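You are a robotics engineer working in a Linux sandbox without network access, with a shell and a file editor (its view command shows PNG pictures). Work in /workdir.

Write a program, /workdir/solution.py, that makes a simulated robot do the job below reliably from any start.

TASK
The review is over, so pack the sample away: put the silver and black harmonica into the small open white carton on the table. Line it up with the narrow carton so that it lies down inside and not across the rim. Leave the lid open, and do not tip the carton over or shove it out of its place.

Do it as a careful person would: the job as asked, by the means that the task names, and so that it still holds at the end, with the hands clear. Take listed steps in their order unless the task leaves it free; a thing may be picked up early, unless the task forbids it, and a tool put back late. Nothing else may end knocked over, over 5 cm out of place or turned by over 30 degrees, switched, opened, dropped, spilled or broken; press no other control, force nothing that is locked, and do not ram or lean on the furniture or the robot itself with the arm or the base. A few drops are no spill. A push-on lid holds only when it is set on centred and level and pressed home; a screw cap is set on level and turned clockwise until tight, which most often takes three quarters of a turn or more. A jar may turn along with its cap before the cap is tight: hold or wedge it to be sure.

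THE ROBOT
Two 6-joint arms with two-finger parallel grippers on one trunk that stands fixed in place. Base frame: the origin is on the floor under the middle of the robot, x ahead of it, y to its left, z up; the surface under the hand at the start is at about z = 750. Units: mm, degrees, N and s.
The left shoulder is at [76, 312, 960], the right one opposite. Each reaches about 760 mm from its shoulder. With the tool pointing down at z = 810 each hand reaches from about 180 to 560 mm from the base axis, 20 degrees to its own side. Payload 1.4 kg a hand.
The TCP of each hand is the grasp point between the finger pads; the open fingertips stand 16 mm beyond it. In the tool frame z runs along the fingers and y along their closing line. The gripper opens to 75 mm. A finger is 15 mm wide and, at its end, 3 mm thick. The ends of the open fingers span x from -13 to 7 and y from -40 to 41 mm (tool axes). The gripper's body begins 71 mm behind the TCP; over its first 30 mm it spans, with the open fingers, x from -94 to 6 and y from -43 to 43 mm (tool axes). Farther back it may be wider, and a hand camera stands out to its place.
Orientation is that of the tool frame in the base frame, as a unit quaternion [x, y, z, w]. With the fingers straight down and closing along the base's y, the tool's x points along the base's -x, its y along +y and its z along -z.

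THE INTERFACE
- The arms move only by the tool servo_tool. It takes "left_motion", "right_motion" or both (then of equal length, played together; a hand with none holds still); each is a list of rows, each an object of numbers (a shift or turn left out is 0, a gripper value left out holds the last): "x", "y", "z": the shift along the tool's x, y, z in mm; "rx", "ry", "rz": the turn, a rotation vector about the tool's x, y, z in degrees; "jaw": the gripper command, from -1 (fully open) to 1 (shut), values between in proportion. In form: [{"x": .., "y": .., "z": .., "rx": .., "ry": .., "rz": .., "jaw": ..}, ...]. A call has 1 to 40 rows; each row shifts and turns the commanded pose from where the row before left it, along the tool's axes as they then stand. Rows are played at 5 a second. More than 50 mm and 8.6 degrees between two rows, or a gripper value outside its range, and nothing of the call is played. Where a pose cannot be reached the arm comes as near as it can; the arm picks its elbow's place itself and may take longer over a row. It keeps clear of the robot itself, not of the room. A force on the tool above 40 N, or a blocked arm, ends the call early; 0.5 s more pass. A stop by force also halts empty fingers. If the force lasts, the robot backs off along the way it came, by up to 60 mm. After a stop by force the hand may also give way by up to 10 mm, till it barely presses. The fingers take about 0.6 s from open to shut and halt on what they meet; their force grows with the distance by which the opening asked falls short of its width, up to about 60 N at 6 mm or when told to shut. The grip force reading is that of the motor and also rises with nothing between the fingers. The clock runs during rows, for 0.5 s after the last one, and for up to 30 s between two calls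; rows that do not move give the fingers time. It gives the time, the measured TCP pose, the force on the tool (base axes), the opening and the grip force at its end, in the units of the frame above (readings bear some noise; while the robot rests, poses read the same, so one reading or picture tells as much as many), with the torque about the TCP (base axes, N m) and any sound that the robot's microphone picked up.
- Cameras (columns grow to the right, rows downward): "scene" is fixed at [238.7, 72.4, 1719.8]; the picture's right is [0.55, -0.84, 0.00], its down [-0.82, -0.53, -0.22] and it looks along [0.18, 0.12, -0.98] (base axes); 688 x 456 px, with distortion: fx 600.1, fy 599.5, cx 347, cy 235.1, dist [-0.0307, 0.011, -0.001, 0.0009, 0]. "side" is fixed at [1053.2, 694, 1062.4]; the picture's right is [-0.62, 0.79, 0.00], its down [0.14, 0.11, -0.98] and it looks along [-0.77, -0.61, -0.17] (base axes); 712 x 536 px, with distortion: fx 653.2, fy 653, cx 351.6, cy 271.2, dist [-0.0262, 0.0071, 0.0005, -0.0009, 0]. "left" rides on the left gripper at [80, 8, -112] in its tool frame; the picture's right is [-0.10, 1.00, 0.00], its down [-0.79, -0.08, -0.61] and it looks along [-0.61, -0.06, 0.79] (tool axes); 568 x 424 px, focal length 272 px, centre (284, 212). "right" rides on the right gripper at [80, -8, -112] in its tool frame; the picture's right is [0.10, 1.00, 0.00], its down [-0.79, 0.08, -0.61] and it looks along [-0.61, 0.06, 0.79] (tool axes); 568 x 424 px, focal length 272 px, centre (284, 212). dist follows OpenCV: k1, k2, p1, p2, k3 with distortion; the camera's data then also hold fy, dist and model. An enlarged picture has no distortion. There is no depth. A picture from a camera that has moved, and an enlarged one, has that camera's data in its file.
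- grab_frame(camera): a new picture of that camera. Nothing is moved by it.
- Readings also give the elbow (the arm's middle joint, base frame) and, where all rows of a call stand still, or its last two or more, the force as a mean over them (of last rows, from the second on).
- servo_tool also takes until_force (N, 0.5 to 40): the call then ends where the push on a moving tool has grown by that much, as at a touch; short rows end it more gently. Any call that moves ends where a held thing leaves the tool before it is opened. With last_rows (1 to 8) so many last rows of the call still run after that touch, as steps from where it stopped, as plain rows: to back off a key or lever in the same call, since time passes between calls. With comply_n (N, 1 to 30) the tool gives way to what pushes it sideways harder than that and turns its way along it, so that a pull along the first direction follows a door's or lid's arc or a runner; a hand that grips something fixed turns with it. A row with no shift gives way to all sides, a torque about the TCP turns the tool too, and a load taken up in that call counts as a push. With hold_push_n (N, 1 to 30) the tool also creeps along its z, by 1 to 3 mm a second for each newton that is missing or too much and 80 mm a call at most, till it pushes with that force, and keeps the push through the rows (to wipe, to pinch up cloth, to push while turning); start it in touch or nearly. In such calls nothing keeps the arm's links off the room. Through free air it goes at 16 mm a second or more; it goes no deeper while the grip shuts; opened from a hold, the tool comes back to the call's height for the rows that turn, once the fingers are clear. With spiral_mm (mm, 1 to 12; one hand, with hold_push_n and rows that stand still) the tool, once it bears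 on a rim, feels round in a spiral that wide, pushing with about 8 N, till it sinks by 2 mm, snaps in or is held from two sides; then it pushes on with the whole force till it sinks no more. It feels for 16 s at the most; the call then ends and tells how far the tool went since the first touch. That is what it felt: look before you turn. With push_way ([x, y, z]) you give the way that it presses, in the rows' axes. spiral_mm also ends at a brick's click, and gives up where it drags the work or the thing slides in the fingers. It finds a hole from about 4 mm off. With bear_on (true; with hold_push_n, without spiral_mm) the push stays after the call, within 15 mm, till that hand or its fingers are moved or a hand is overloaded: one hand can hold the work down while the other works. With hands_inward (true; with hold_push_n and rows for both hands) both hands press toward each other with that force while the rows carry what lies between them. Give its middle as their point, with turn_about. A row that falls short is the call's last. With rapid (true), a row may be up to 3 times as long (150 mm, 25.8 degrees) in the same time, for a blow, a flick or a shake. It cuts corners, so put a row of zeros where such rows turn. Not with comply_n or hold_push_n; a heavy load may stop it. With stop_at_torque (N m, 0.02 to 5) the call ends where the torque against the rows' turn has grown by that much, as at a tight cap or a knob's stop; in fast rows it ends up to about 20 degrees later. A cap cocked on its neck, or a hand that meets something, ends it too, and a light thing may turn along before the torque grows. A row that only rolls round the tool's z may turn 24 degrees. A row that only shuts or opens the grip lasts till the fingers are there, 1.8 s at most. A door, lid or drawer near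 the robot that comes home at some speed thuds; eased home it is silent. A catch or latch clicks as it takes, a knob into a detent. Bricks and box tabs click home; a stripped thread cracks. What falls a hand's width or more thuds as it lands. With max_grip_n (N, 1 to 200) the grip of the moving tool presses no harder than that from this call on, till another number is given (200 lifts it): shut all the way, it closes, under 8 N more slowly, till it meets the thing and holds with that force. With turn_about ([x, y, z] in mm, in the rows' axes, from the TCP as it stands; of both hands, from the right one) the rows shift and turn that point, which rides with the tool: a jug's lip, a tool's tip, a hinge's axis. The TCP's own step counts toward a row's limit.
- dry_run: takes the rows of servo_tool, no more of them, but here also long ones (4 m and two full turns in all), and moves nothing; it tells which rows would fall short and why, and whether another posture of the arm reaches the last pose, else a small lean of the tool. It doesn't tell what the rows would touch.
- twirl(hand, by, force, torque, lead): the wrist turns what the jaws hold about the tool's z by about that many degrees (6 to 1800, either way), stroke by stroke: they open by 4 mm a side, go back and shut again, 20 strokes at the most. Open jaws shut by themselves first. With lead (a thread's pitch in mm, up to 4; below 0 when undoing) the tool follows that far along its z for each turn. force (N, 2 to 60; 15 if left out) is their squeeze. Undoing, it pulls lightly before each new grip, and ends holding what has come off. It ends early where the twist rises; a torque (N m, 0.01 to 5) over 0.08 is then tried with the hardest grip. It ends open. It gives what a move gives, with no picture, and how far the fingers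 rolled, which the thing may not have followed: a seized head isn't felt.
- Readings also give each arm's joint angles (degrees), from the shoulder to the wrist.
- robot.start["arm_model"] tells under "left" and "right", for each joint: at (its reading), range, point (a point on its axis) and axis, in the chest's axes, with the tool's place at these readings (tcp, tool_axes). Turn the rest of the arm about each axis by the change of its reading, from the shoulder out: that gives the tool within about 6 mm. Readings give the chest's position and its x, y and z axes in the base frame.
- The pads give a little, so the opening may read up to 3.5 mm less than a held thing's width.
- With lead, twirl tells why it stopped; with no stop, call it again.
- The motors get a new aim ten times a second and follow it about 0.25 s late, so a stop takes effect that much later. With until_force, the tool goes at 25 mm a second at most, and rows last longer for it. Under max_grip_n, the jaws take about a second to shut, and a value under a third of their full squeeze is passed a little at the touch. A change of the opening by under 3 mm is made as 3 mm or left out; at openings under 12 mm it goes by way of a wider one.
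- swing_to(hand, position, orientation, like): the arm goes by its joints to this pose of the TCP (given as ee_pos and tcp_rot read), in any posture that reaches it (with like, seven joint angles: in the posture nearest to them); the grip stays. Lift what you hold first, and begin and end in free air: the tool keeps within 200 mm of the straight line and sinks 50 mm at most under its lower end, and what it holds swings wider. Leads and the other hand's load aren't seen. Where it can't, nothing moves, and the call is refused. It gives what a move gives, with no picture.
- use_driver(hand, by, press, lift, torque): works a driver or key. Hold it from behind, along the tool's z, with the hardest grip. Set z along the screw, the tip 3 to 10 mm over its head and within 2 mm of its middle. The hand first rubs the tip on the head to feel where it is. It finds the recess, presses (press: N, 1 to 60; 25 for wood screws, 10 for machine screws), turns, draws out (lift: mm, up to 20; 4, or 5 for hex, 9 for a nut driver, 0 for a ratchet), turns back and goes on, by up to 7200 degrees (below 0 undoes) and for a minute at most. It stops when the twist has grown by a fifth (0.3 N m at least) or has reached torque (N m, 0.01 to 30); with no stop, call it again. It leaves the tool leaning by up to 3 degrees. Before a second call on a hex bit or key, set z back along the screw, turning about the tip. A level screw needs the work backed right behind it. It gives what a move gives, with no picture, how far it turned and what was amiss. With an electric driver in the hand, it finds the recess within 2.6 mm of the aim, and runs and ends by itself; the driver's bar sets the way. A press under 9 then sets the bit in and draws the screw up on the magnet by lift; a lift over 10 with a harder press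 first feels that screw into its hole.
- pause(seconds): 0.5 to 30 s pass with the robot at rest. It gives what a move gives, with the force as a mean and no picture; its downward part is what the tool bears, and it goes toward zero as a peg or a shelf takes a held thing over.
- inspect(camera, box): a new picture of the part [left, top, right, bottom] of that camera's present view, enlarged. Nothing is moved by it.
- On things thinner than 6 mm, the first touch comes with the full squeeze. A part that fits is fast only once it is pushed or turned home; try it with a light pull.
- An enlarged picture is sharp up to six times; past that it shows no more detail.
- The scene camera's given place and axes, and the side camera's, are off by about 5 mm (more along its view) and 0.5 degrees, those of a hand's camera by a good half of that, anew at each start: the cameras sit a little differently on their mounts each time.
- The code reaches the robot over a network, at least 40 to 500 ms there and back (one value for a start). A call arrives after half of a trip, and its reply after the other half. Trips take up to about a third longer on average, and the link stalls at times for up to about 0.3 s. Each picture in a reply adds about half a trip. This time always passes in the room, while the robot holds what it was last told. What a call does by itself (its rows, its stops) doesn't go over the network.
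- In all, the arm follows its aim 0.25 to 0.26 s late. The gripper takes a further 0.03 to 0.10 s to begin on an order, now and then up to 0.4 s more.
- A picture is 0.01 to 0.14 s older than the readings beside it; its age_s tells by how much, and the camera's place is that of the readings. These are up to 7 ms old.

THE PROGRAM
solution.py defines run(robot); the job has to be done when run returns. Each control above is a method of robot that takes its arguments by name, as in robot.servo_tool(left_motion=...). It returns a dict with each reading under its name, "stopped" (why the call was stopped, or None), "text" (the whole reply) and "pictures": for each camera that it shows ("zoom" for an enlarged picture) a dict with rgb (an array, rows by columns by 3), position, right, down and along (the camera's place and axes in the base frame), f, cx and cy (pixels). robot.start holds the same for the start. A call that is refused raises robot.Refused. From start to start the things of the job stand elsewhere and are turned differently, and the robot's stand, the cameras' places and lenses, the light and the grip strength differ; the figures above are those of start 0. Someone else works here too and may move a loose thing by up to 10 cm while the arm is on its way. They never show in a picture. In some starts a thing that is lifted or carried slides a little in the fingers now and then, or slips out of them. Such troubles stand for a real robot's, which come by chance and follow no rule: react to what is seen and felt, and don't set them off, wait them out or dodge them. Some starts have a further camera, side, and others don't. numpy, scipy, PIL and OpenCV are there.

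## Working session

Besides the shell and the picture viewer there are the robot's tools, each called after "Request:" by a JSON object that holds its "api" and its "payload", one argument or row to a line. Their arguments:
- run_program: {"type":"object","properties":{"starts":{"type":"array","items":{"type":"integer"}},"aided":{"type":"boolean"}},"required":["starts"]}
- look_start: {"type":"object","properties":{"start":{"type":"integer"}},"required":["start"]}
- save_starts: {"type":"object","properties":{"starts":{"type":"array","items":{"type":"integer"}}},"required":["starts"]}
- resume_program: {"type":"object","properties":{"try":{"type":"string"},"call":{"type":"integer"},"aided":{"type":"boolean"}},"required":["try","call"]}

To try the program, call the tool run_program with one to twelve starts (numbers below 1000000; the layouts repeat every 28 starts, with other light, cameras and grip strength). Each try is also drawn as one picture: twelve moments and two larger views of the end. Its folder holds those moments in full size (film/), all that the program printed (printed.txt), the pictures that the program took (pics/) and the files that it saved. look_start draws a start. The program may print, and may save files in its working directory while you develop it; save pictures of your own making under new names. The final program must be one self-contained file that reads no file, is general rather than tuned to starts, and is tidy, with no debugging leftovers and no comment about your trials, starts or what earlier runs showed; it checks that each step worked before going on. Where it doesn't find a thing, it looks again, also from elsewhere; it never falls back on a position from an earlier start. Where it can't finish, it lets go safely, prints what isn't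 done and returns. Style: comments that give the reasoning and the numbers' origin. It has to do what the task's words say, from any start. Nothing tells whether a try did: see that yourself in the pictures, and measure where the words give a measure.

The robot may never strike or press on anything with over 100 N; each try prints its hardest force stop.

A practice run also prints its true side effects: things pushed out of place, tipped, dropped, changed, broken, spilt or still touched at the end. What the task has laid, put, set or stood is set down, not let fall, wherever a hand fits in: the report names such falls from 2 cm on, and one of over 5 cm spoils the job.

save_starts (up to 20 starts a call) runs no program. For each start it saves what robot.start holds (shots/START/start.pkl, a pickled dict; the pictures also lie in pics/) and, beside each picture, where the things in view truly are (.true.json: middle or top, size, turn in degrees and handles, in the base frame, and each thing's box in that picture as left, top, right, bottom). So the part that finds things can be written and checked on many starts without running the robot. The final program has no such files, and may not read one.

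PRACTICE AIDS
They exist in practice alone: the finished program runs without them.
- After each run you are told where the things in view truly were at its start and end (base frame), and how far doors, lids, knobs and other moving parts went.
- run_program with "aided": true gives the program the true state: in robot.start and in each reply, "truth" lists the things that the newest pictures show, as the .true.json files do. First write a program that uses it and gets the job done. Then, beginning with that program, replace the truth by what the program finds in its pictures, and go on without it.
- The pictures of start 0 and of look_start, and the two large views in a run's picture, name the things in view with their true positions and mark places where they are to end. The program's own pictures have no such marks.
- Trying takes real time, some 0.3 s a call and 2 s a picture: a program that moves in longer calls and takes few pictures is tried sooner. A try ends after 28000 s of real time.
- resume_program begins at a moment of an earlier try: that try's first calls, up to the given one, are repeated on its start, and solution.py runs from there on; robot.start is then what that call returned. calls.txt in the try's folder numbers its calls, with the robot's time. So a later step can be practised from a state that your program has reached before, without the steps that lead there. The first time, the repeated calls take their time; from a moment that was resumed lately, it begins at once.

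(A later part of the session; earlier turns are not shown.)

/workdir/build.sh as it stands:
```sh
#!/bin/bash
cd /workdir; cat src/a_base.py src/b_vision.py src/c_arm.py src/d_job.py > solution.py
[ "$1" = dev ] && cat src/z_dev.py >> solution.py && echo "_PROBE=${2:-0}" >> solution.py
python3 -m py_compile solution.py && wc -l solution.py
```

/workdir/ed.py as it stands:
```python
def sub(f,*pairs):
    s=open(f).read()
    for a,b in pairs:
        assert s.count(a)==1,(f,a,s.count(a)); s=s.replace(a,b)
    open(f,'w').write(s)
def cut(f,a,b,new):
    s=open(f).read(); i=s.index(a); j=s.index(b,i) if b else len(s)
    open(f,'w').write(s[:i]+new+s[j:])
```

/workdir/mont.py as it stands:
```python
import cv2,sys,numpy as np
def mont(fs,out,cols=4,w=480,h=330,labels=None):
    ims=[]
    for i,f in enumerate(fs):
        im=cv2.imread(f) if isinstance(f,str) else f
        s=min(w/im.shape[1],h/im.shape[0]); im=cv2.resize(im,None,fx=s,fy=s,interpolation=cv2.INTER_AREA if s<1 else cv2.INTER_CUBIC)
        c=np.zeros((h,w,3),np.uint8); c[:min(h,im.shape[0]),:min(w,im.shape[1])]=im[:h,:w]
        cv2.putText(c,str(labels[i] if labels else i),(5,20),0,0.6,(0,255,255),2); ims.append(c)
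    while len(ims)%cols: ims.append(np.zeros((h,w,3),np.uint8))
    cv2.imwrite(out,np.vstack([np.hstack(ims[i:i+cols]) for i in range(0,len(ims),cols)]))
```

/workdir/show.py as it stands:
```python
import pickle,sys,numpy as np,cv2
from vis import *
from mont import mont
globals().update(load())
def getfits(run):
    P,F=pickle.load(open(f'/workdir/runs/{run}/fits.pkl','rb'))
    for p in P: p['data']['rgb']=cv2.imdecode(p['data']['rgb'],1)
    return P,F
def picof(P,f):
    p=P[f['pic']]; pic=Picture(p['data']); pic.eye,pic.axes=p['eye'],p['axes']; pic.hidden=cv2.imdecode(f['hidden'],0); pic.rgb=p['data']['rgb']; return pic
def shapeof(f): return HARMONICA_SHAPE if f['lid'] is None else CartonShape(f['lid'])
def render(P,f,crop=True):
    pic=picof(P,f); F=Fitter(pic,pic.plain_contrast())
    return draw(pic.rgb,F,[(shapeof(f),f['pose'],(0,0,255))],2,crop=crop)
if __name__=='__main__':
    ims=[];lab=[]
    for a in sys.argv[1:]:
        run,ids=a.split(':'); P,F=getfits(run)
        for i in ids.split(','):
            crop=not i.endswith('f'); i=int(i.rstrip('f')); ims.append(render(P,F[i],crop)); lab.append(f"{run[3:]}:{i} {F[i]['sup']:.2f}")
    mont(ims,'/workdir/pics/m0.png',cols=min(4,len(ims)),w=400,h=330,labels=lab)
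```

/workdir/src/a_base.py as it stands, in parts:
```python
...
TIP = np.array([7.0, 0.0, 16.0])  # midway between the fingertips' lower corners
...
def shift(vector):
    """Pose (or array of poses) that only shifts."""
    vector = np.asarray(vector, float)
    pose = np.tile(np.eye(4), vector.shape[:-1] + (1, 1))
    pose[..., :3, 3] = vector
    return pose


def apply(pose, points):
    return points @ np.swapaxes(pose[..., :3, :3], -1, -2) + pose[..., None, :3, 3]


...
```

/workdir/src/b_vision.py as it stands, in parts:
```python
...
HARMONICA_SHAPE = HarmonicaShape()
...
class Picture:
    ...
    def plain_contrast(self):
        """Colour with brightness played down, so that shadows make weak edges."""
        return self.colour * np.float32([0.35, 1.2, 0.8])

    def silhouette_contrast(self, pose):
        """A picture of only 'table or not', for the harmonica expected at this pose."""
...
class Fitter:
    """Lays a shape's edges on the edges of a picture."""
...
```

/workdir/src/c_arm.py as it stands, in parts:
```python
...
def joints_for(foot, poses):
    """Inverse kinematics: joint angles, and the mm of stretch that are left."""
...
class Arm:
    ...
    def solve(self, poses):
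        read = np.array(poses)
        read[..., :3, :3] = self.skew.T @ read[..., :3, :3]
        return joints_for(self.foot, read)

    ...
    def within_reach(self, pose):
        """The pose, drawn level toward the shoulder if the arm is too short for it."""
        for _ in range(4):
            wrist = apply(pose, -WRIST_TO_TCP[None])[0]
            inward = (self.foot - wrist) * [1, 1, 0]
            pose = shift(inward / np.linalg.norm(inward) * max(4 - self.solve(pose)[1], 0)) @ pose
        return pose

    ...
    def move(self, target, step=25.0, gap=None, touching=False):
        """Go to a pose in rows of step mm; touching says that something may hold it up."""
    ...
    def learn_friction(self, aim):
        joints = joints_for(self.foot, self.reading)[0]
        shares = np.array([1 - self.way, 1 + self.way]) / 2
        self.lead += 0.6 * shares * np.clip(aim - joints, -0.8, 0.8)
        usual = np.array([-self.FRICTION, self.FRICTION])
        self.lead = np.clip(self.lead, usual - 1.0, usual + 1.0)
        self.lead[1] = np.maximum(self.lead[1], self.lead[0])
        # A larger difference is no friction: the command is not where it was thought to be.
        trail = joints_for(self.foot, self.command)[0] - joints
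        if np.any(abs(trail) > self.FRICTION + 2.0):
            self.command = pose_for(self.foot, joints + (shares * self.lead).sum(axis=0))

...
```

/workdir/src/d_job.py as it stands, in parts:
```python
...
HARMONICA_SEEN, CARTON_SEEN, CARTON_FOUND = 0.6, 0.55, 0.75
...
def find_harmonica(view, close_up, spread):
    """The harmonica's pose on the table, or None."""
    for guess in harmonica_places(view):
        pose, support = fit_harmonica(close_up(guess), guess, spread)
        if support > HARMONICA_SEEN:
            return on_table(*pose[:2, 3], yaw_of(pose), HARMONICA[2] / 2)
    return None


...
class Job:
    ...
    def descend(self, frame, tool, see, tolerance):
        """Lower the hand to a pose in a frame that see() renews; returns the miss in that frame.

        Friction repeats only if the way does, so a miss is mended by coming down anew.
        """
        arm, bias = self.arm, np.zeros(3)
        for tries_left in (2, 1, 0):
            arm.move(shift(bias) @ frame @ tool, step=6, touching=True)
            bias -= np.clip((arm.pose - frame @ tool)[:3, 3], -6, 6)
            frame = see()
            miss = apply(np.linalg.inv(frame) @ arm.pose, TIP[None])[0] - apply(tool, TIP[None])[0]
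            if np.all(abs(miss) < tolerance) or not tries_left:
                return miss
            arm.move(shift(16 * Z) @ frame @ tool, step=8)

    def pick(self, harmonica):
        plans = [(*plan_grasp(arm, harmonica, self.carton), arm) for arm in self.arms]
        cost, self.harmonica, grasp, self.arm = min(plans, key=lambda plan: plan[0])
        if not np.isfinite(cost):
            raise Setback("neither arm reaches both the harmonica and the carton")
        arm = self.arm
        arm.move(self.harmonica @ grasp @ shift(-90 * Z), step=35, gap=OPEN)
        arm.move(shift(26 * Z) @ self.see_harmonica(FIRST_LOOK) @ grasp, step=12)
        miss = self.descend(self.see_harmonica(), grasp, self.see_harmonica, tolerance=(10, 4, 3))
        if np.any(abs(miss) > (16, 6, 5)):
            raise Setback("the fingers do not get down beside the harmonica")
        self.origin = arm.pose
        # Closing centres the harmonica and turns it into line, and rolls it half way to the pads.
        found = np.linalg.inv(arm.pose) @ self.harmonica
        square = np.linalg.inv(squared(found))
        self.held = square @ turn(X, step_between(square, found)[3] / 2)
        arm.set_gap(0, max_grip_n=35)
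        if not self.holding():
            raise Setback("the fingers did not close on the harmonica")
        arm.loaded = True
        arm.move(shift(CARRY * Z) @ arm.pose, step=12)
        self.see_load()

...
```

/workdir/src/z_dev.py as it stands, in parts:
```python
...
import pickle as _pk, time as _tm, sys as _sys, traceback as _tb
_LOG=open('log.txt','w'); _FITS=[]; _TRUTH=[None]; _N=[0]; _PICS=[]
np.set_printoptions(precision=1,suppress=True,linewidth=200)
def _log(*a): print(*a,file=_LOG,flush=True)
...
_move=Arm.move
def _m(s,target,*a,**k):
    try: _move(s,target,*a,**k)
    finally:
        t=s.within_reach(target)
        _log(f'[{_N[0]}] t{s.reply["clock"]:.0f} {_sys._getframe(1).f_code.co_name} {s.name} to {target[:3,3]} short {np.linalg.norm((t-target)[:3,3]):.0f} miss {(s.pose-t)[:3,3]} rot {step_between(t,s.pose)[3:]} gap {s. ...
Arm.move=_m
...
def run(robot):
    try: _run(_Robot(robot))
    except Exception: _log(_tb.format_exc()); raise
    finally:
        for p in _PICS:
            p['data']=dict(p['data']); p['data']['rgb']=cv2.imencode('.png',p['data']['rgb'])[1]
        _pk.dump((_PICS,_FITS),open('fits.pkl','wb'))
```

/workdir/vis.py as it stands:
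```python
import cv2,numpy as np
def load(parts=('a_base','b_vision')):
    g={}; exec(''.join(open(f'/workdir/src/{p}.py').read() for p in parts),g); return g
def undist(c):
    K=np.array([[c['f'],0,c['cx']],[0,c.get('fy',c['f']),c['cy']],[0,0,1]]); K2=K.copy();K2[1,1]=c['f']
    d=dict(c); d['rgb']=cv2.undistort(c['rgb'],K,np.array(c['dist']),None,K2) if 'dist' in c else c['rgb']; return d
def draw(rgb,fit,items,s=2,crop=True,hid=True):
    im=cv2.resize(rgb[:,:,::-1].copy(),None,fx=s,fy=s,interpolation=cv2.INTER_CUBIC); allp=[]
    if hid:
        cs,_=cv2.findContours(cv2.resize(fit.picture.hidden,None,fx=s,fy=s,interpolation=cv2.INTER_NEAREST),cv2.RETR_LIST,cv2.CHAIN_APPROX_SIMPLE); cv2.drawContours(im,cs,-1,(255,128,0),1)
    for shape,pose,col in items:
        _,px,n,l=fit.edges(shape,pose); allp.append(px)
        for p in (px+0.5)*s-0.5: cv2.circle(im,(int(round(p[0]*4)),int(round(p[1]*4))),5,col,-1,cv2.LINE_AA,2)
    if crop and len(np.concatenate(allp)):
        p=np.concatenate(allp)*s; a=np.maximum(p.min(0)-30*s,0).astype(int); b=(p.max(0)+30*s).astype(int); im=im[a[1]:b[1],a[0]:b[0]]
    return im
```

Request:
{"api": "run_program", "payload": {
  "starts": [2,3,4,5,12,13],
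  "aided": true
}}

```text
start 2: the program crashed; ended at 2 s after 1 calls; force stops 0; side effects: none; picture: runs/009_start2/film.png
truly, at the start (base frame, mm): harmonica middle [600.0, 130.0, 761.0], turned -90.0 degrees; carton middle [550.0, -53.0, 765.0], turned -26.0 degrees; small carton lid middle [530.0, -93.0, 797.0], turned to 140.0 degrees (shut 0.0, open 150.0); scale power button middle [494.0, -304.0, 768.0], slid to -0.0 (shut 0.0, open 2.0); tare button middle [494.0, -396.0, 768.0], slid to -0.0 (shut 0.0, open 2.0); digital scale middle [550.0, -350.0, 760.0], turned -90.0 degrees; pocket clip middle [673.0, -98.0, 752.0], turned -94.0 degrees; zip bag middle [680.0, -103.0, 754.0], its own corners [[665.0, -69.0, 752.0], [657.0, -131.0, 754.0], [697.0, -135.0, 755.0], [703.0, -73.0, 755.0]], 100% lying open; clip screw middle [689.0, -84.0, 752.0], turned -62.0 degrees; clip screw middle [690.0, -92.0, 752.0], turned 13.0 degrees; table cloth middle [721.0, 100.0, 750.0], its own corners [[449.0, 394.0, 751.0], [439.0, -214.0, 751.0], [992.0, -207.0, 751.0], [995.0, 407.0, 751.0]], 100% lying open
truly, at the end (base frame, mm): harmonica middle [600.0, 130.0, 761.0], turned -90.0 degrees; carton middle [550.0, -53.0, 765.0], turned -26.0 degrees; small carton lid middle [530.0, -93.0, 797.0], turned to 140.0 degrees (shut 0.0, open 150.0); scale power button middle [494.0, -304.0, 768.0], slid to -0.0 (shut 0.0, open 2.0); tare button middle [494.0, -396.0, 768.0], slid to -0.0 (shut 0.0, open 2.0); video light middle [171.0, 779.0, 879.0], turned -90.0 degrees; digital scale middle [550.0, -350.0, 760.0], turned -90.0 degrees; pocket clip middle [673.0, -98.0, 752.0], turned -94.0 degrees; zip bag middle [680.0, -103.0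, 754.0], its own corners [[665.0, -69.0, 752.0], [657.0, -131.0, 754.0], [697.0, -135.0, 755.0], [703.0, -73.0, 755.0]], 100% lying open; clip screw middle [689.0, -84.0, 752.0], turned -62.0 degrees; clip screw middle [690.0, -92.0, 752.0], turned 13.0 degrees
truly, parts that move: small carton lid turns from 0 (shut) to 150 (open) degrees: 140 at the start, 140 to 140 on the way, 140 at the end; scale power button slides from 0 (shut) to 2 (open) mm: -0 at the start, -0 to -0 on the way, -0 at the end; tare button slides from 0 (shut) to 2 (open) mm: -0 at the start, -0 to -0 on the way, -0 at the end
Traceback (most recent call last):
  File "solution.py", line 1115, in run
    try: _run(_Robot(robot))
         ~~~~^^^^^^^^^^^^^^^
  File "solution.py", line 1023, in run
    harmonica = job.survey()
  File "solution.py", line 855, in survey
    arm.park()
    ~~~~~~~~^^
  File "solution.py", line 581, in park
    self.move(target, step=35, gap=FULL_GAP)
    ~~~~~~~~~^^^^^^^^^^^^^^^^^^^^^^^^^^^^^^^
  File "solution.py", line 1073, in _m
    _log(f'[{_N[0]}] t{s.reply["clock"]:.0f} {_sys._getframe(1).f_code.co_name} {s.name} to {target[:3,3]} short {np.linalg.norm((t-target)[:3,3]):.0f} miss {(s.pose-t)[:3,3]} rot {step_between(t,s.pose)[3:]} gap {s.gap} F {s.reply[s.name+"_contact_force"]} skew {Rotation.from_matrix(s.skew).as_rotvec(degrees=True)} cam {s.camera_error}')
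    ~~~~^^^^^^^^^^^^^^^^^^^^^^^^^^^^^^^^^^^^^^^^^^^^^^^^^^^^^^^^^^^^^^^^^^^^^^^^^^^^^^^^^^^^^^^^^^^^^^^^^^^^^^^^^^^^^^^^^^^^^^^^^^^^^^^^^^^^^^^^^^^^^^^^^^^^^^^^^^^^^^^^^^^^^^^^^^^^^^^^^^^^^^^^^^^^^^^^^^^^^^^^^^^^^^^^^^^^^^^^^^^^^^^^^^^^^^^^^^^^^^^^^^^^^^^^^^^^^^^^^^^^^^^^^^^^^^^^^^^^^^^^^^^^^^^^^^^^^^^^^^^^^^^^^^^^^^^^^^^^^^^^^^^^^^^^^^^^
  File "solution.py", line 1040, in _log
    def _log(*a): print(*a,file=_LOG,flush=True)
                  ~~~~~^^^^^^^^^^^^^^^^^^^^^^^^^
TypeError: print() got an unexpected keyword argument 'file'

During handling of the above exception, another exception occurred:

Traceback (most recent call last):
  File "solution.py", line 1116, in run
    except Exception: _log(_tb.format_exc()); raise
                      ~~~~^^^^^^^^^^^^^^^^^^
  File "solution.py", line 1040, in _log
    def _log(*a): print(*a,file=_LOG,flush=True)
                  ~~~~~^^^^^^^^^^^^^^^^^^^^^^^^^
TypeError: print() got an unexpected keyword argument 'file'

start 3: the program crashed; ended at 2 s after 1 calls; force stops 0; side effects: none; picture: runs/009_start3/film.png
truly, at the start (base frame, mm): harmonica middle [600.0, 80.0, 761.0], turned -90.0 degrees; carton middle [550.0, -103.0, 765.0], turned -26.0 degrees; small carton lid middle [530.0, -143.0, 797.0], turned to 140.0 degrees (shut 0.0, open 150.0); scale power button middle [494.0, -354.0, 768.0], slid to -0.0 (shut 0.0, open 2.0)
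truly, at the end (base frame, mm): harmonica middle [600.0, 80.0, 761.0], turned -90.0 degrees; carton middle [550.0, -103.0, 765.0], turned -26.0 degrees; video light middle [171.0, 729.0, 879.0], turned -90.0 degrees; small carton lid middle [530.0, -143.0, 797.0], turned to 140.0 degrees (shut 0.0, open 150.0); scale power button middle [494.0, -354.0, 768.0], slid to -0.0 (shut 0.0, open 2.0)
truly, parts that move: small carton lid turns from 0 (shut) to 150 (open) degrees: 140 at the start, 140 to 140 on the way, 140 at the end; scale power button slides from 0 (shut) to 2 (open) mm: -0 at the start, -0 to -0 on the way, -0 at the end
Traceback (most recent call last):
  File "solution.py", line 1115, in run
    try: _run(_Robot(robot))
         ~~~~^^^^^^^^^^^^^^^
  File "solution.py", line 1023, in run
    harmonica = job.survey()
  File "solution.py", line 855, in survey
    arm.park()
    ~~~~~~~~^^
  File "solution.py", line 581, in park
    self.move(target, step=35, gap=FULL_GAP)
    ~~~~~~~~~^^^^^^^^^^^^^^^^^^^^^^^^^^^^^^^
  File "solution.py", line 1073, in _m
    _log(f'[{_N[0]}] t{s.reply["clock"]:.0f} {_sys._getframe(1).f_code.co_name} {s.name} to {target[:3,3]} short {np.linalg.norm((t-target)[:3,3]):.0f} miss {(s.pose-t)[:3,3]} rot {step_between(t,s.pose)[3:]} gap {s.gap} F {s.reply[s.name+"_contact_force"]} skew {Rotation.from_matrix(s.skew).as_rotvec(degrees=True)} cam {s.camera_error}')
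    ~~~~^^^^^^^^^^^^^^^^^^^^^^^^^^^^^^^^^^^^^^^^^^^^^^^^^^^^^^^^^^^^^^^^^^^^^^^^^^^^^^^^^^^^^^^^^^^^^^^^^^^^^^^^^^^^^^^^^^^^^^^^^^^^^^^^^^^^^^^^^^^^^^^^^^^^^^^^^^^^^^^^^^^^^^^^^^^^^^^^^^^^^^^^^^^^^^^^^^^^^^^^^^^^^^^^^^^^^^^^^^^^^^^^^^^^^^^^^^^^^^^^^^^^^^^^^^^^^^^^^^^^^^^^^^^^^^^^^^^^^^^^^^^^^^^^^^^^^^^^^^^^^^^^^^^^^^^^^^^^^^^^^^^^^^^^^^^^
  File "solution.py", line 1040, in _log
    def _log(*a): print(*a,file=_LOG,flush=True)
                  ~~~~~^^^^^^^^^^^^^^^^^^^^^^^^^
TypeError: print() got an unexpected keyword argument 'file'

During handling of the above exception, another exception occurred:

Traceback (most recent call last):
  File "solution.py", line 1116, in run
    except Exception: _log(_tb.format_exc()); raise
                      ~~~~^^^^^^^^^^^^^^^^^^
  File "solution.py", line 1040, in _log
    def _log(*a): print(*a,file=_LOG,flush=True)
                  ~~~~~^^^^^^^^^^^^^^^^^^^^^^^^^
TypeError: print() got an unexpected keyword argument 'file'

start 4: the program crashed; ended at 2 s after 1 calls; force stops 0; side effects: none; picture: runs/009_start4/film.png
truly, at the start (base frame, mm): harmonica middle [650.0, 130.0, 761.0], turned -90.0 degrees; carton middle [600.0, -53.0, 765.0], turned -26.0 degrees; small carton lid middle [580.0, -93.0, 797.0], turned to 140.0 degrees (shut 0.0, open 150.0); scale power button middle [544.0, -304.0, 768.0], slid to -0.0 (shut 0.0, open 2.0); tare button middle [544.0, -396.0, 768.0], slid to -0.0 (shut 0.0, open 2.0); digital scale middle [600.0, -350.0, 760.0], turned -90.0 degrees
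truly, at the end (base frame, mm): harmonica middle [650.0, 130.0, 761.0], turned -90.0 degrees; carton middle [600.0, -53.0, 765.0], turned -26.0 degrees; small carton lid middle [580.0, -93.0, 797.0], turned to 140.0 degrees (shut 0.0, open 150.0); scale power button middle [544.0, -304.0, 768.0], slid to -0.0 (shut 0.0, open 2.0); video light middle [221.0, 779.0, 879.0], turned -90.0 degrees; tare button middle [544.0, -396.0, 768.0], slid to -0.0 (shut 0.0, open 2.0); digital scale middle [600.0, -350.0, 760.0], turned -90.0 degrees
truly, parts that move: small carton lid turns from 0 (shut) to 150 (open) degrees: 140 at the start, 140 to 140 on the way, 140 at the end; scale power button slides from 0 (shut) to 2 (open) mm: -0 at the start, -0 to -0 on the way, -0 at the end; tare button slides from 0 (shut) to 2 (open) mm: -0 at the start, -0 to -0 on the way, -0 at the end
Traceback (most recent call last):
  File "solution.py", line 1115, in run
    try: _run(_Robot(robot))
         ~~~~^^^^^^^^^^^^^^^
  File "solution.py", line 1023, in run
    harmonica = job.survey()
  File "solution.py", line 855, in survey
    arm.park()
    ~~~~~~~~^^
  File "solution.py", line 581, in park
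    self.move(target, step=35, gap=FULL_GAP)
    ~~~~~~~~~^^^^^^^^^^^^^^^^^^^^^^^^^^^^^^^
  File "solution.py", line 1073, in _m
    _log(f'[{_N[0]}] t{s.reply["clock"]:.0f} {_sys._getframe(1).f_code.co_name} {s.name} to {target[:3,3]} short {np.linalg.norm((t-target)[:3,3]):.0f} miss {(s.pose-t)[:3,3]} rot {step_between(t,s.pose)[3:]} gap {s.gap} F {s.reply[s.name+"_contact_force"]} skew {Rotation.from_matrix(s.skew).as_rotvec(degrees=True)} cam {s.camera_error}')
    ~~~~^^^^^^^^^^^^^^^^^^^^^^^^^^^^^^^^^^^^^^^^^^^^^^^^^^^^^^^^^^^^^^^^^^^^^^^^^^^^^^^^^^^^^^^^^^^^^^^^^^^^^^^^^^^^^^^^^^^^^^^^^^^^^^^^^^^^^^^^^^^^^^^^^^^^^^^^^^^^^^^^^^^^^^^^^^^^^^^^^^^^^^^^^^^^^^^^^^^^^^^^^^^^^^^^^^^^^^^^^^^^^^^^^^^^^^^^^^^^^^^^^^^^^^^^^^^^^^^^^^^^^^^^^^^^^^^^^^^^^^^^^^^^^^^^^^^^^^^^^^^^^^^^^^^^^^^^^^^^^^^^^^^^^^^^^^^^
  File "solution.py", line 1040, in _log
    def _log(*a): print(*a,file=_LOG,flush=True)
                  ~~~~~^^^^^^^^^^^^^^^^^^^^^^^^^
TypeError: print() got an unexpected keyword argument 'file'

During handling of the above exception, another exception occurred:

Traceback (most recent call last):
  File "solution.py", line 1116, in run
    except Exception: _log(_tb.format_exc()); raise
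                      ~~~~^^^^^^^^^^^^^^^^^^
  File "solution.py", line 1040, in _log
    def _log(*a): print(*a,file=_LOG,flush=True)
                  ~~~~~^^^^^^^^^^^^^^^^^^^^^^^^^
TypeError: print() got an unexpected keyword argument 'file'

start 5: the program crashed; ended at 2 s after 1 calls; force stops 0; side effects: none; picture: runs/009_start5/film.png
truly, at the start (base frame, mm): harmonica middle [600.0, 80.0, 761.0], turned -90.0 degrees; carton middle [550.0, -103.0, 765.0], turned -26.0 degrees; small carton lid middle [530.0, -143.0, 797.0], turned to 140.0 degrees (shut 0.0, open 150.0); scale power button middle [494.0, -354.0, 768.0], slid to -0.0 (shut 0.0, open 2.0); tare button middle [494.0, -446.0, 768.0], slid to -0.0 (shut 0.0, open 2.0); digital scale middle [550.0, -400.0, 760.0], turned -90.0 degrees
truly, at the end (base frame, mm): harmonica middle [600.0, 80.0, 761.0], turned -90.0 degrees; carton middle [550.0, -103.0, 765.0], turned -26.0 degrees; small carton lid middle [530.0, -143.0, 797.0], turned to 140.0 degrees (shut 0.0, open 150.0); scale power button middle [494.0, -354.0, 768.0], slid to -0.0 (shut 0.0, open 2.0); tare button middle [494.0, -446.0, 768.0], slid to -0.0 (shut 0.0, open 2.0); digital scale middle [550.0, -400.0, 760.0], turned -90.0 degrees
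truly, parts that move: small carton lid turns from 0 (shut) to 150 (open) degrees: 140 at the start, 140 to 140 on the way, 140 at the end; scale power button slides from 0 (shut) to 2 (open) mm: -0 at the start, -0 to -0 on the way, -0 at the end; tare button slides from 0 (shut) to 2 (open) mm: -0 at the start, -0 to -0 on the way, -0 at the end
Traceback (most recent call last):
  File "solution.py", line 1115, in run
    try: _run(_Robot(robot))
         ~~~~^^^^^^^^^^^^^^^
  File "solution.py", line 1023, in run
    harmonica = job.survey()
  File "solution.py", line 855, in survey
    arm.park()
    ~~~~~~~~^^
  File "solution.py", line 581, in park
    self.move(target, step=35, gap=FULL_GAP)
    ~~~~~~~~~^^^^^^^^^^^^^^^^^^^^^^^^^^^^^^^
  File "solution.py", line 1073, in _m
    _log(f'[{_N[0]}] t{s.reply["clock"]:.0f} {_sys._getframe(1).f_code.co_name} {s.name} to {target[:3,3]} short {np.linalg.norm((t-target)[:3,3]):.0f} miss {(s.pose-t)[:3,3]} rot {step_between(t,s.pose)[3:]} gap {s.gap} F {s.reply[s.name+"_contact_force"]} skew {Rotation.from_matrix(s.skew).as_rotvec(degrees=True)} cam {s.camera_error}')
    ~~~~^^^^^^^^^^^^^^^^^^^^^^^^^^^^^^^^^^^^^^^^^^^^^^^^^^^^^^^^^^^^^^^^^^^^^^^^^^^^^^^^^^^^^^^^^^^^^^^^^^^^^^^^^^^^^^^^^^^^^^^^^^^^^^^^^^^^^^^^^^^^^^^^^^^^^^^^^^^^^^^^^^^^^^^^^^^^^^^^^^^^^^^^^^^^^^^^^^^^^^^^^^^^^^^^^^^^^^^^^^^^^^^^^^^^^^^^^^^^^^^^^^^^^^^^^^^^^^^^^^^^^^^^^^^^^^^^^^^^^^^^^^^^^^^^^^^^^^^^^^^^^^^^^^^^^^^^^^^^^^^^^^^^^^^^^^^^
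  File "solution.py", line 1040, in _log
    def _log(*a): print(*a,file=_LOG,flush=True)
                  ~~~~~^^^^^^^^^^^^^^^^^^^^^^^^^
TypeError: print() got an unexpected keyword argument 'file'

During handling of the above exception, another exception occurred:

Traceback (most recent call last):
  File "solution.py", line 1116, in run
    except Exception: _log(_tb.format_exc()); raise
                      ~~~~^^^^^^^^^^^^^^^^^^
  File "solution.py", line 1040, in _log
    def _log(*a): print(*a,file=_LOG,flush=True)
                  ~~~~~^^^^^^^^^^^^^^^^^^^^^^^^^
TypeError: print() got an unexpected keyword argument 'file'

start 12: the program crashed; ended at 2 s after 1 calls; force stops 0; side effects: none; picture: runs/009_start12/film.png
truly, at the start (base frame, mm): harmonica middle [600.0, 180.0, 761.0], turned -90.0 degrees; carton middle [550.0, -3.0, 765.0], turned -26.0 degrees; small carton lid middle [530.0, -43.0, 797.0], turned to 140.0 degrees (shut 0.0, open 150.0); scale power button middle [494.0, -254.0, 768.0], slid to -0.0 (shut 0.0, open 2.0); tare button middle [494.0, -346.0, 768.0], slid to -0.0 (shut 0.0, open 2.0); digital scale middle [550.0, -300.0, 760.0], turned -90.0 degrees; table cloth middle [721.0, 150.0, 750.0], its own corners [[449.0, 444.0, 751.0], [439.0, -164.0, 751.0], [992.0, -157.0, 751.0], [995.0, 457.0, 751.0]], 100% lying open
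truly, at the end (base frame, mm): harmonica middle [600.0, 180.0, 761.0], turned -90.0 degrees; carton middle [550.0, -3.0, 765.0], turned -26.0 degrees; small carton lid middle [530.0, -43.0, 797.0], turned to 140.0 degrees (shut 0.0, open 150.0); scale power button middle [494.0, -254.0, 768.0], slid to -0.0 (shut 0.0, open 2.0); tare button middle [494.0, -346.0, 768.0], slid to -0.0 (shut 0.0, open 2.0); digital scale middle [550.0, -300.0, 760.0], turned -90.0 degrees; video light middle [171.0, 829.0, 879.0], turned -90.0 degrees
truly, parts that move: small carton lid turns from 0 (shut) to 150 (open) degrees: 140 at the start, 140 to 140 on the way, 140 at the end; scale power button slides from 0 (shut) to 2 (open) mm: -0 at the start, -0 to -0 on the way, -0 at the end; tare button slides from 0 (shut) to 2 (open) mm: -0 at the start, -0 to -0 on the way, -0 at the end
Traceback (most recent call last):
  File "solution.py", line 1115, in run
    try: _run(_Robot(robot))
         ~~~~^^^^^^^^^^^^^^^
  File "solution.py", line 1023, in run
    harmonica = job.survey()
  File "solution.py", line 855, in survey
    arm.park()
    ~~~~~~~~^^
  File "solution.py", line 581, in park
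    self.move(target, step=35, gap=FULL_GAP)
    ~~~~~~~~~^^^^^^^^^^^^^^^^^^^^^^^^^^^^^^^
  File "solution.py", line 1073, in _m
    _log(f'[{_N[0]}] t{s.reply["clock"]:.0f} {_sys._getframe(1).f_code.co_name} {s.name} to {target[:3,3]} short {np.linalg.norm((t-target)[:3,3]):.0f} miss {(s.pose-t)[:3,3]} rot {step_between(t,s.pose)[3:]} gap {s.gap} F {s.reply[s.name+"_contact_force"]} skew {Rotation.from_matrix(s.skew).as_rotvec(degrees=True)} cam {s.camera_error}')
    ~~~~^^^^^^^^^^^^^^^^^^^^^^^^^^^^^^^^^^^^^^^^^^^^^^^^^^^^^^^^^^^^^^^^^^^^^^^^^^^^^^^^^^^^^^^^^^^^^^^^^^^^^^^^^^^^^^^^^^^^^^^^^^^^^^^^^^^^^^^^^^^^^^^^^^^^^^^^^^^^^^^^^^^^^^^^^^^^^^^^^^^^^^^^^^^^^^^^^^^^^^^^^^^^^^^^^^^^^^^^^^^^^^^^^^^^^^^^^^^^^^^^^^^^^^^^^^^^^^^^^^^^^^^^^^^^^^^^^^^^^^^^^^^^^^^^^^^^^^^^^^^^^^^^^^^^^^^^^^^^^^^^^^^^^^^^^^^^
  File "solution.py", line 1040, in _log
    def _log(*a): print(*a,file=_LOG,flush=True)
                  ~~~~~^^^^^^^^^^^^^^^^^^^^^^^^^
TypeError: print() got an unexpected keyword argument 'file'

During handling of the above exception, another exception occurred:

Traceback (most recent call last):
  File "solution.py", line 1116, in run
    except Exception: _log(_tb.format_exc()); raise
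                      ~~~~^^^^^^^^^^^^^^^^^^
  File "solution.py", line 1040, in _log
    def _log(*a): print(*a,file=_LOG,flush=True)
                  ~~~~~^^^^^^^^^^^^^^^^^^^^^^^^^
TypeError: print() got an unexpected keyword argument 'file'

start 13: the program crashed; ended at 2 s after 1 calls; force stops 0; side effects: none; picture: runs/009_start13/film.png
truly, at the start (base frame, mm): harmonica middle [600.0, 30.0, 761.0], turned -90.0 degrees; carton middle [550.0, -153.0, 765.0], turned -26.0 degrees; small carton lid middle [530.0, -193.0, 797.0], turned to 140.0 degrees (shut 0.0, open 150.0); scale power button middle [494.0, -404.0, 768.0], slid to -0.0 (shut 0.0, open 2.0); tare button middle [494.0, -496.0, 768.0], slid to -0.0 (shut 0.0, open 2.0); digital scale middle [550.0, -450.0, 760.0], turned -90.0 degrees; pocket clip middle [673.0, -198.0, 752.0], turned -94.0 degrees; zip bag middle [680.0, -203.0, 754.0], its own corners [[665.0, -169.0, 752.0], [657.0, -231.0, 754.0], [697.0, -235.0, 755.0], [703.0, -173.0, 755.0]], 100% lying open; clip screw middle [689.0, -184.0, 752.0], turned -62.0 degrees; clip screw middle [690.0, -192.0, 752.0], turned 13.0 degrees
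truly, at the end (base frame, mm): harmonica middle [600.0, 30.0, 761.0], turned -90.0 degrees; carton middle [550.0, -153.0, 765.0], turned -26.0 degrees; small carton lid middle [530.0, -193.0, 797.0], turned to 140.0 degrees (shut 0.0, open 150.0); scale power button middle [494.0, -404.0, 768.0], slid to -0.0 (shut 0.0, open 2.0); tare button middle [494.0, -496.0, 768.0], slid to -0.0 (shut 0.0, open 2.0); digital scale middle [550.0, -450.0, 760.0], turned -90.0 degrees; pocket clip middle [673.0, -198.0, 752.0], turned -94.0 degrees; zip bag middle [680.0, -203.0, 754.0], its own corners [[665.0, -169.0, 752.0], [657.0, -231.0, 754.0], [697.0, -235.0, 755.0], [703.0, -173.0, 755.0]], 100% lying open; clip screw middle [689.0, -184.0, 752.0], turned -62.0 degrees; clip screw middle [690.0, -192.0, 752.0], turned 13.0 degrees
truly, parts that move: small carton lid turns from 0 (shut) to 150 (open) degrees: 140 at the start, 140 to 140 on the way, 140 at the end; scale power button slides from 0 (shut) to 2 (open) mm: -0 at the start, -0 to -0 on the way, -0 at the end; tare button slides from 0 (shut) to 2 (open) mm: -0 at the start, -0 to -0 on the way, -0 at the end
Traceback (most recent call last):
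  File "solution.py", line 1115, in run
    try: _run(_Robot(robot))
         ~~~~^^^^^^^^^^^^^^^
  File "solution.py", line 1023, in run
    harmonica = job.survey()
  File "solution.py", line 855, in survey
    arm.park()
    ~~~~~~~~^^
  File "solution.py", line 581, in park
    self.move(target, step=35, gap=FULL_GAP)
    ~~~~~~~~~^^^^^^^^^^^^^^^^^^^^^^^^^^^^^^^
  File "solution.py", line 1073, in _m
    _log(f'[{_N[0]}] t{s.reply["clock"]:.0f} {_sys._getframe(1).f_code.co_name} {s.name} to {target[:3,3]} short {np.linalg.norm((t-target)[:3,3]):.0f} miss {(s.pose-t)[:3,3]} rot {step_between(t,s.pose)[3:]} gap {s.gap} F {s.reply[s.name+"_contact_force"]} skew {Rotation.from_matrix(s.skew).as_rotvec(degrees=True)} cam {s.camera_error}')
    ~~~~^^^^^^^^^^^^^^^^^^^^^^^^^^^^^^^^^^^^^^^^^^^^^^^^^^^^^^^^^^^^^^^^^^^^^^^^^^^^^^^^^^^^^^^^^^^^^^^^^^^^^^^^^^^^^^^^^^^^^^^^^^^^^^^^^^^^^^^^^^^^^^^^^^^^^^^^^^^^^^^^^^^^^^^^^^^^^^^^^^^^^^^^^^^^^^^^^^^^^^^^^^^^^^^^^^^^^^^^^^^^^^^^^^^^^^^^^^^^^^^^^^^^^^^^^^^^^^^^^^^^^^^^^^^^^^^^^^^^^^^^^^^^^^^^^^^^^^^^^^^^^^^^^^^^^^^^^^^^^^^^^^^^^^^^^^^^
  File "solution.py", line 1040, in _log
    def _log(*a): print(*a,file=_LOG,flush=True)
                  ~~~~~^^^^^^^^^^^^^^^^^^^^^^^^^
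TypeError: print() got an unexpected keyword argument 'file'

During handling of the above exception, another exception occurred:

Traceback (most recent call last):
  File "solution.py", line 1116, in run
    except Exception: _log(_tb.format_exc()); raise
                      ~~~~^^^^^^^^^^^^^^^^^^
  File "solution.py", line 1040, in _log
    def _log(*a): print(*a,file=_LOG,flush=True)
                  ~~~~~^^^^^^^^^^^^^^^^^^^^^^^^^
TypeError: print() got an unexpected keyword argument 'file'
```

```bash
cd /workdir; python3 summ.py 009
```

```text
2 
3 
4 
5 
12 
13 
```

```bash
cd /workdir; sed -i 's/^def _log(\*a): print(\*a,file=_LOG,flush=True)/import builtins as _bi\ndef _log(*a): _bi.print(*a,file=_LOG,flush=True)/' src/z_dev.py
sed -i 's/    except Exception: _log(_tb.format_exc()); raise/    except Exception: _log(_tb.format_exc()); _bi.print("CRASH, see log")/' src/z_dev.py; ./build.sh dev 0
```

```text
1122 solution.py
```

Request:
{"api": "run_program", "payload": {
  "starts": [3],
  "aided": true
}}

```text
start 3: the program ran to its end; ended at 84 s after 57 calls; force stops 0; side effects: none; picture: runs/010_start3/film.png
truly, at the start (base frame, mm): harmonica middle [600.0, 80.0, 761.0], turned -90.0 degrees; carton middle [550.0, -103.0, 765.0], turned -26.0 degrees; small carton lid middle [530.0, -143.0, 797.0], turned to 140.0 degrees (shut 0.0, open 150.0); scale power button middle [494.0, -354.0, 768.0], slid to -0.0 (shut 0.0, open 2.0)
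truly, at the end (base frame, mm): harmonica middle [547.0, -102.0, 763.0], turned -25.0 degrees; carton middle [550.0, -104.0, 765.0], turned -26.0 degrees; scale power button middle [494.0, -354.0, 768.0], slid to -0.0 (shut 0.0, open 2.0); video light middle [171.0, 729.0, 879.0], turned -90.0 degrees; small carton lid middle [531.0, -144.0, 797.0], turned to 140.1 degrees (shut 0.0, open 150.0); digital scale middle [550.0, -400.0, 760.0], turned -90.0 degrees; calliper slider middle [483.0, -544.0, 757.0], slid to 12.0 (shut 0.0, open 145.0); digital calliper middle [474.0, -601.0, 754.0], turned -90.0 degrees
truly, parts that move: small carton lid turns from 0 (shut) to 150 (open) degrees: 140 at the start, 140 to 140.1 on the way, 140.1 at the end; scale power button slides from 0 (shut) to 2 (open) mm: -0 at the start, -0 to -0 on the way, -0 at the end; tare button slides from 0 (shut) to 2 (open) mm: -0 at the start, -0 to -0 on the way, -0 at the end; calliper slider slides from 0 (shut) to 145 (open) mm: 12 at the start, 12 to 12 on the way, 12 at the end; turntable button slides from 0 (shut) to 2 (open) mm: -0 at the start, -0 to -0 on the way, -0 at the end
Starting again: the left arm was stopped: stopped in row 5 (left hand): the held thing left the tool; the commanded pose is now the measured one.
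The harmonica lies in the carton.
```

```bash
cd /workdir; python3 summ.py 010; grep -A12 Traceback runs/010_*/log.txt | tail -8
```

```text
3 LID140:.98 in(0.51 0.03) F.71 L3.7(p45 r6) R6.7(p40 r-21) h.81 h.91 h.64 h.93 h.76 miss[1.3 -2. -4.3] g0.0>27.7 !!STOP stopped in row 5 (left hand): the held thing left the tool; the c!! !!SETBACK the left arm was stopped: stopped in row 5 (left hand): the he!! LID140:.98 in(0.51 0.03) F.79 L3.3(p45 r3) R6.4(p40 r-21) h.82 h.95 h.57 h.91 h.76 miss[-0.9 -2.5 -1.9] g0.0>27.7 l.72 l.58 c.84 c.81 c.86 c.83 miss[0.7 -2.2 -0.7] g31.3>31.9 REL room 33.2 [-2.8 -2.3 21. ] c.87 LID140:.98 in(0.98 0.79) => The harmonica lies in th
```

```bash
cd /workdir; sed -n 14,31p runs/010_start3/log.txt | sed -E 's/ rot \[[^]]*\]//; s/ short 0//; s/ skew.*cam/ cam/; s/ C\[.*//; s/ +/ /g' | cut -c1-200; grep -E "find_harm" runs/010_start3/log.txt | sed -E 's/ C\[.*//; s/ +/ /g'; cat > showm.py <<'E'
from show import *
ims=[];lab=[]
for a in sys.argv[1:]:
    run,ids=a.split(':'); P,F=getfits(run)
    for i in map(int,ids.split(',')):
        f=F[i]; pic=picof(P,f); m=pic.silhouette_contrast(f['guess'])[...,0]; rgb=pic.rgb.copy(); rgb[abs(m-0.075)<0.022]=(255,255,0)
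        ims.append(draw(rgb,Fitter(pic,pic.plain_contrast()),[(HARMONICA_SHAPE,f['pose'],(0,0,255))],3)); lab.append(f"{run[9:]}:{i} {f['sup']:.2f}")
mont(ims,'/workdir/pics/m0.png',cols=min(5,len(ims)),w=300,h=340,labels=lab)
E
python3 showm.py 010_start3:5,6,7,8,10 008_start11:24,36 008_start1:8,10 006_start0:10
```

```text
[7] fit6 see_harmonica H sup 0.81 at [607.3 63.7 769.2] yaw -90.7 d [ 8.2 11.5 7.7 0.7 -3.5 -1.2] H[600.0, 80.0, 761.0]y-90.0t0
[8] t16 pick left to [605.8 80.1 808.9] miss [-3.2 0.8 -3. ] gap 44.1 F [-8.8, 2.0, -0.6] cam [-0.1 -0.5 2.9]
[9] fit7 see_harmonica H sup 0.91 at [610.1 65. 774.8] yaw -90.3 d [-0.9 2.9 5.6 0.3 -0.3 0.4] H[598.0, 80.0, 761.0]y-90.0t0
[10] t18 descend left to [608.5 81.4 788.4] miss [ -2.3 -0.3 -10.1] gap 44.1 F [9.9, -0.9, 0.3] cam [-0.1 -0.5 2.9]
[11] fit8 see_harmonica H sup 0.64 at [606.2 68.4 771.4] yaw -90.0 d [-3.6 -4. -3. 0.4 -0.5 0.4] H[598.0, 80.0, 761.0]y-90.0t0
[12] t20 descend left to [604.5 84.8 801.1] miss [-2.4 1.2 -5.7] gap 44.1 F [15.2, -2.6, -1.5] cam [-0.1 -0.5 2.9]
[13] t22 descend left to [606.7 85. 791.1] miss [ 2. -0.2 3. ] gap 44.1 F [-3.6, -0.1, 0.4] cam [-0.1 -0.5 2.9]
[14] fit9 see_harmonica H sup 0.93 at [606. 70.6 769.6] yaw -89.8 d [-2.3 -0.2 -1.6 0.3 0.6 0.1] H[598.0, 80.0, 761.0]y-90.0t0
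[15] t23 descend left to [604.3 87. 799.3] miss [-2.4 -0.3 -6.7] gap 44.1 F [12.8, -2.0, -1.2] cam [-0.1 -0.5 2.9]
[16] t24 descend left to [602.3 87.2 783.3] miss [-1.8 -0.3 -1.9] gap 44.1 F [8.3, -1.7, -1.7] cam [-0.1 -0.5 2.9]
[17] fit10 see_harmonica H sup 0.76 at [604.1 71.9 771.9] yaw -89.8 d [-1.1 -1.9 2.4 0.3 -0.2 0.1] H[598.0, 80.0, 761.0]y-90.0t0
DESCEND miss [ 1.3 -2. -4.3]
[18] set_gap 0.0 -> 27.7 f 29.6
 STOP stopped in row 5 (left hand): the held thing left the tool; the commanded pose is now the measured one clock: 29.0
left_ee_pos: [603.2, 85.2, 833.1]
left_tcp_rot: [0.667, 0.637, -0.233, 0.308]
left_contact_force: [-3.0, 0.2, -1.9]
left_moment: [0.01, 0.01, -0.01]
[5] fit5 find_harmonica H sup 0.71 at [595.7 71.8 756. ] yaw 90.5 d [ 4.3 -0.7 -5.5 -0.1 0.3 0.5] H[600.0, 80.0, 761.0]y-90.0t0
[24] fit16 find_harmonica H sup 0.79 at [585.5 73.5 754.8] yaw 93.3 d [ 4.3 -3. -6.7 -0.1 0.3 -2.7] H[590.0, 81.0, 761.0]y-87.0t0
```

View /workdir/pics/m0.png

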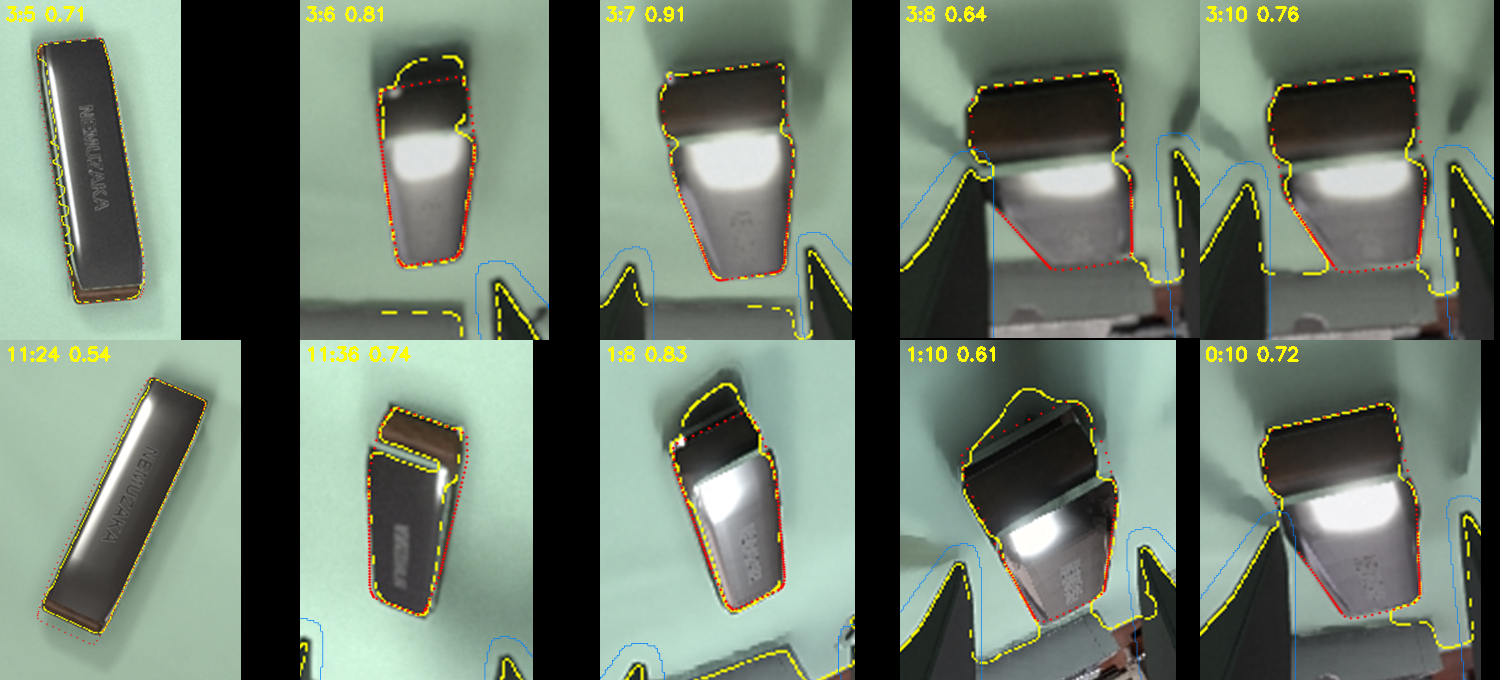

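```bash
cd /workdir; python3 - <<'E'
from ed import *
cut('src/d_job.py',"        Friction repeats only if","    def pick(self",'''        Friction repeats only while the way does. So a stop 11 mm short tells how far the
        joints trail, and a miss is mended by coming down anew.
        """
        arm = self.arm
        for tries_left in (2, 1, 0):
            target = frame @ tool
            arm.move(shift(11 * Z) @ target, step=6)
            if (arm.pose - target)[2, 3] > 1.5:
                arm.move(target, step=4, touching=True)
            frame = see()
            miss = apply(np.linalg.inv(frame) @ arm.pose, TIP[None])[0] - apply(tool, TIP[None])[0]
            if np.all(abs(miss) < tolerance) or not tries_left:
                return miss
            arm.move(shift(26 * Z) @ frame @ tool, step=8)

''')
sub('src/c_arm.py',("self.lead += 0.6 * shares * np.clip(aim - joints, -0.8, 0.8)","self.lead += 0.9 * shares * np.clip(aim - joints, -1.0, 1.0)"),
("usual - 1.0, usual + 1.0","usual - 1.2, usual + 1.2"),
("self.FRICTION + 2.0","self.FRICTION + 2.5"))
sub('src/d_job.py',("        if support > HARMONICA_SEEN:\n            return on_table","        if support > 0.5:\n            return on_table"))
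sub('src/z_dev.py',("    try: _move(s,target,*a,**k)\n    finally:\n        t=s.within_reach(target)\n",
"    q0=joints_for(s.foot,s.reading)[0]; c0=joints_for(s.foot,s.command)[0]\n    try: _move(s,target,*a,**k)\n    finally:\n        t=s.within_reach(target)\n        _MOVES.append(dict(who=_sys._getframe(1).f_code.co_name,arm=s.name,q0=q0,c0=c0,aim=s.solve(t)[0],c=joints_for(s.foot,s.command)[0],q=joints_for(s.foot,s.reading)[0],way=s.way.copy(),loaded=s.loaded,miss=(s.pose-t)[:3,3],touch=k.get('touching',False)))\n"),
("_PICS=[]\n","_PICS=[]; _MOVES=[]\n"),
("        _pk.dump((_PICS,_FITS),open('fits.pkl','wb'))","        _pk.dump((_PICS,_FITS),open('fits.pkl','wb')); _pk.dump(_MOVES,open('moves.pkl','wb'))"))
E
./build.sh dev 0
```

```text
1127 solution.py
```

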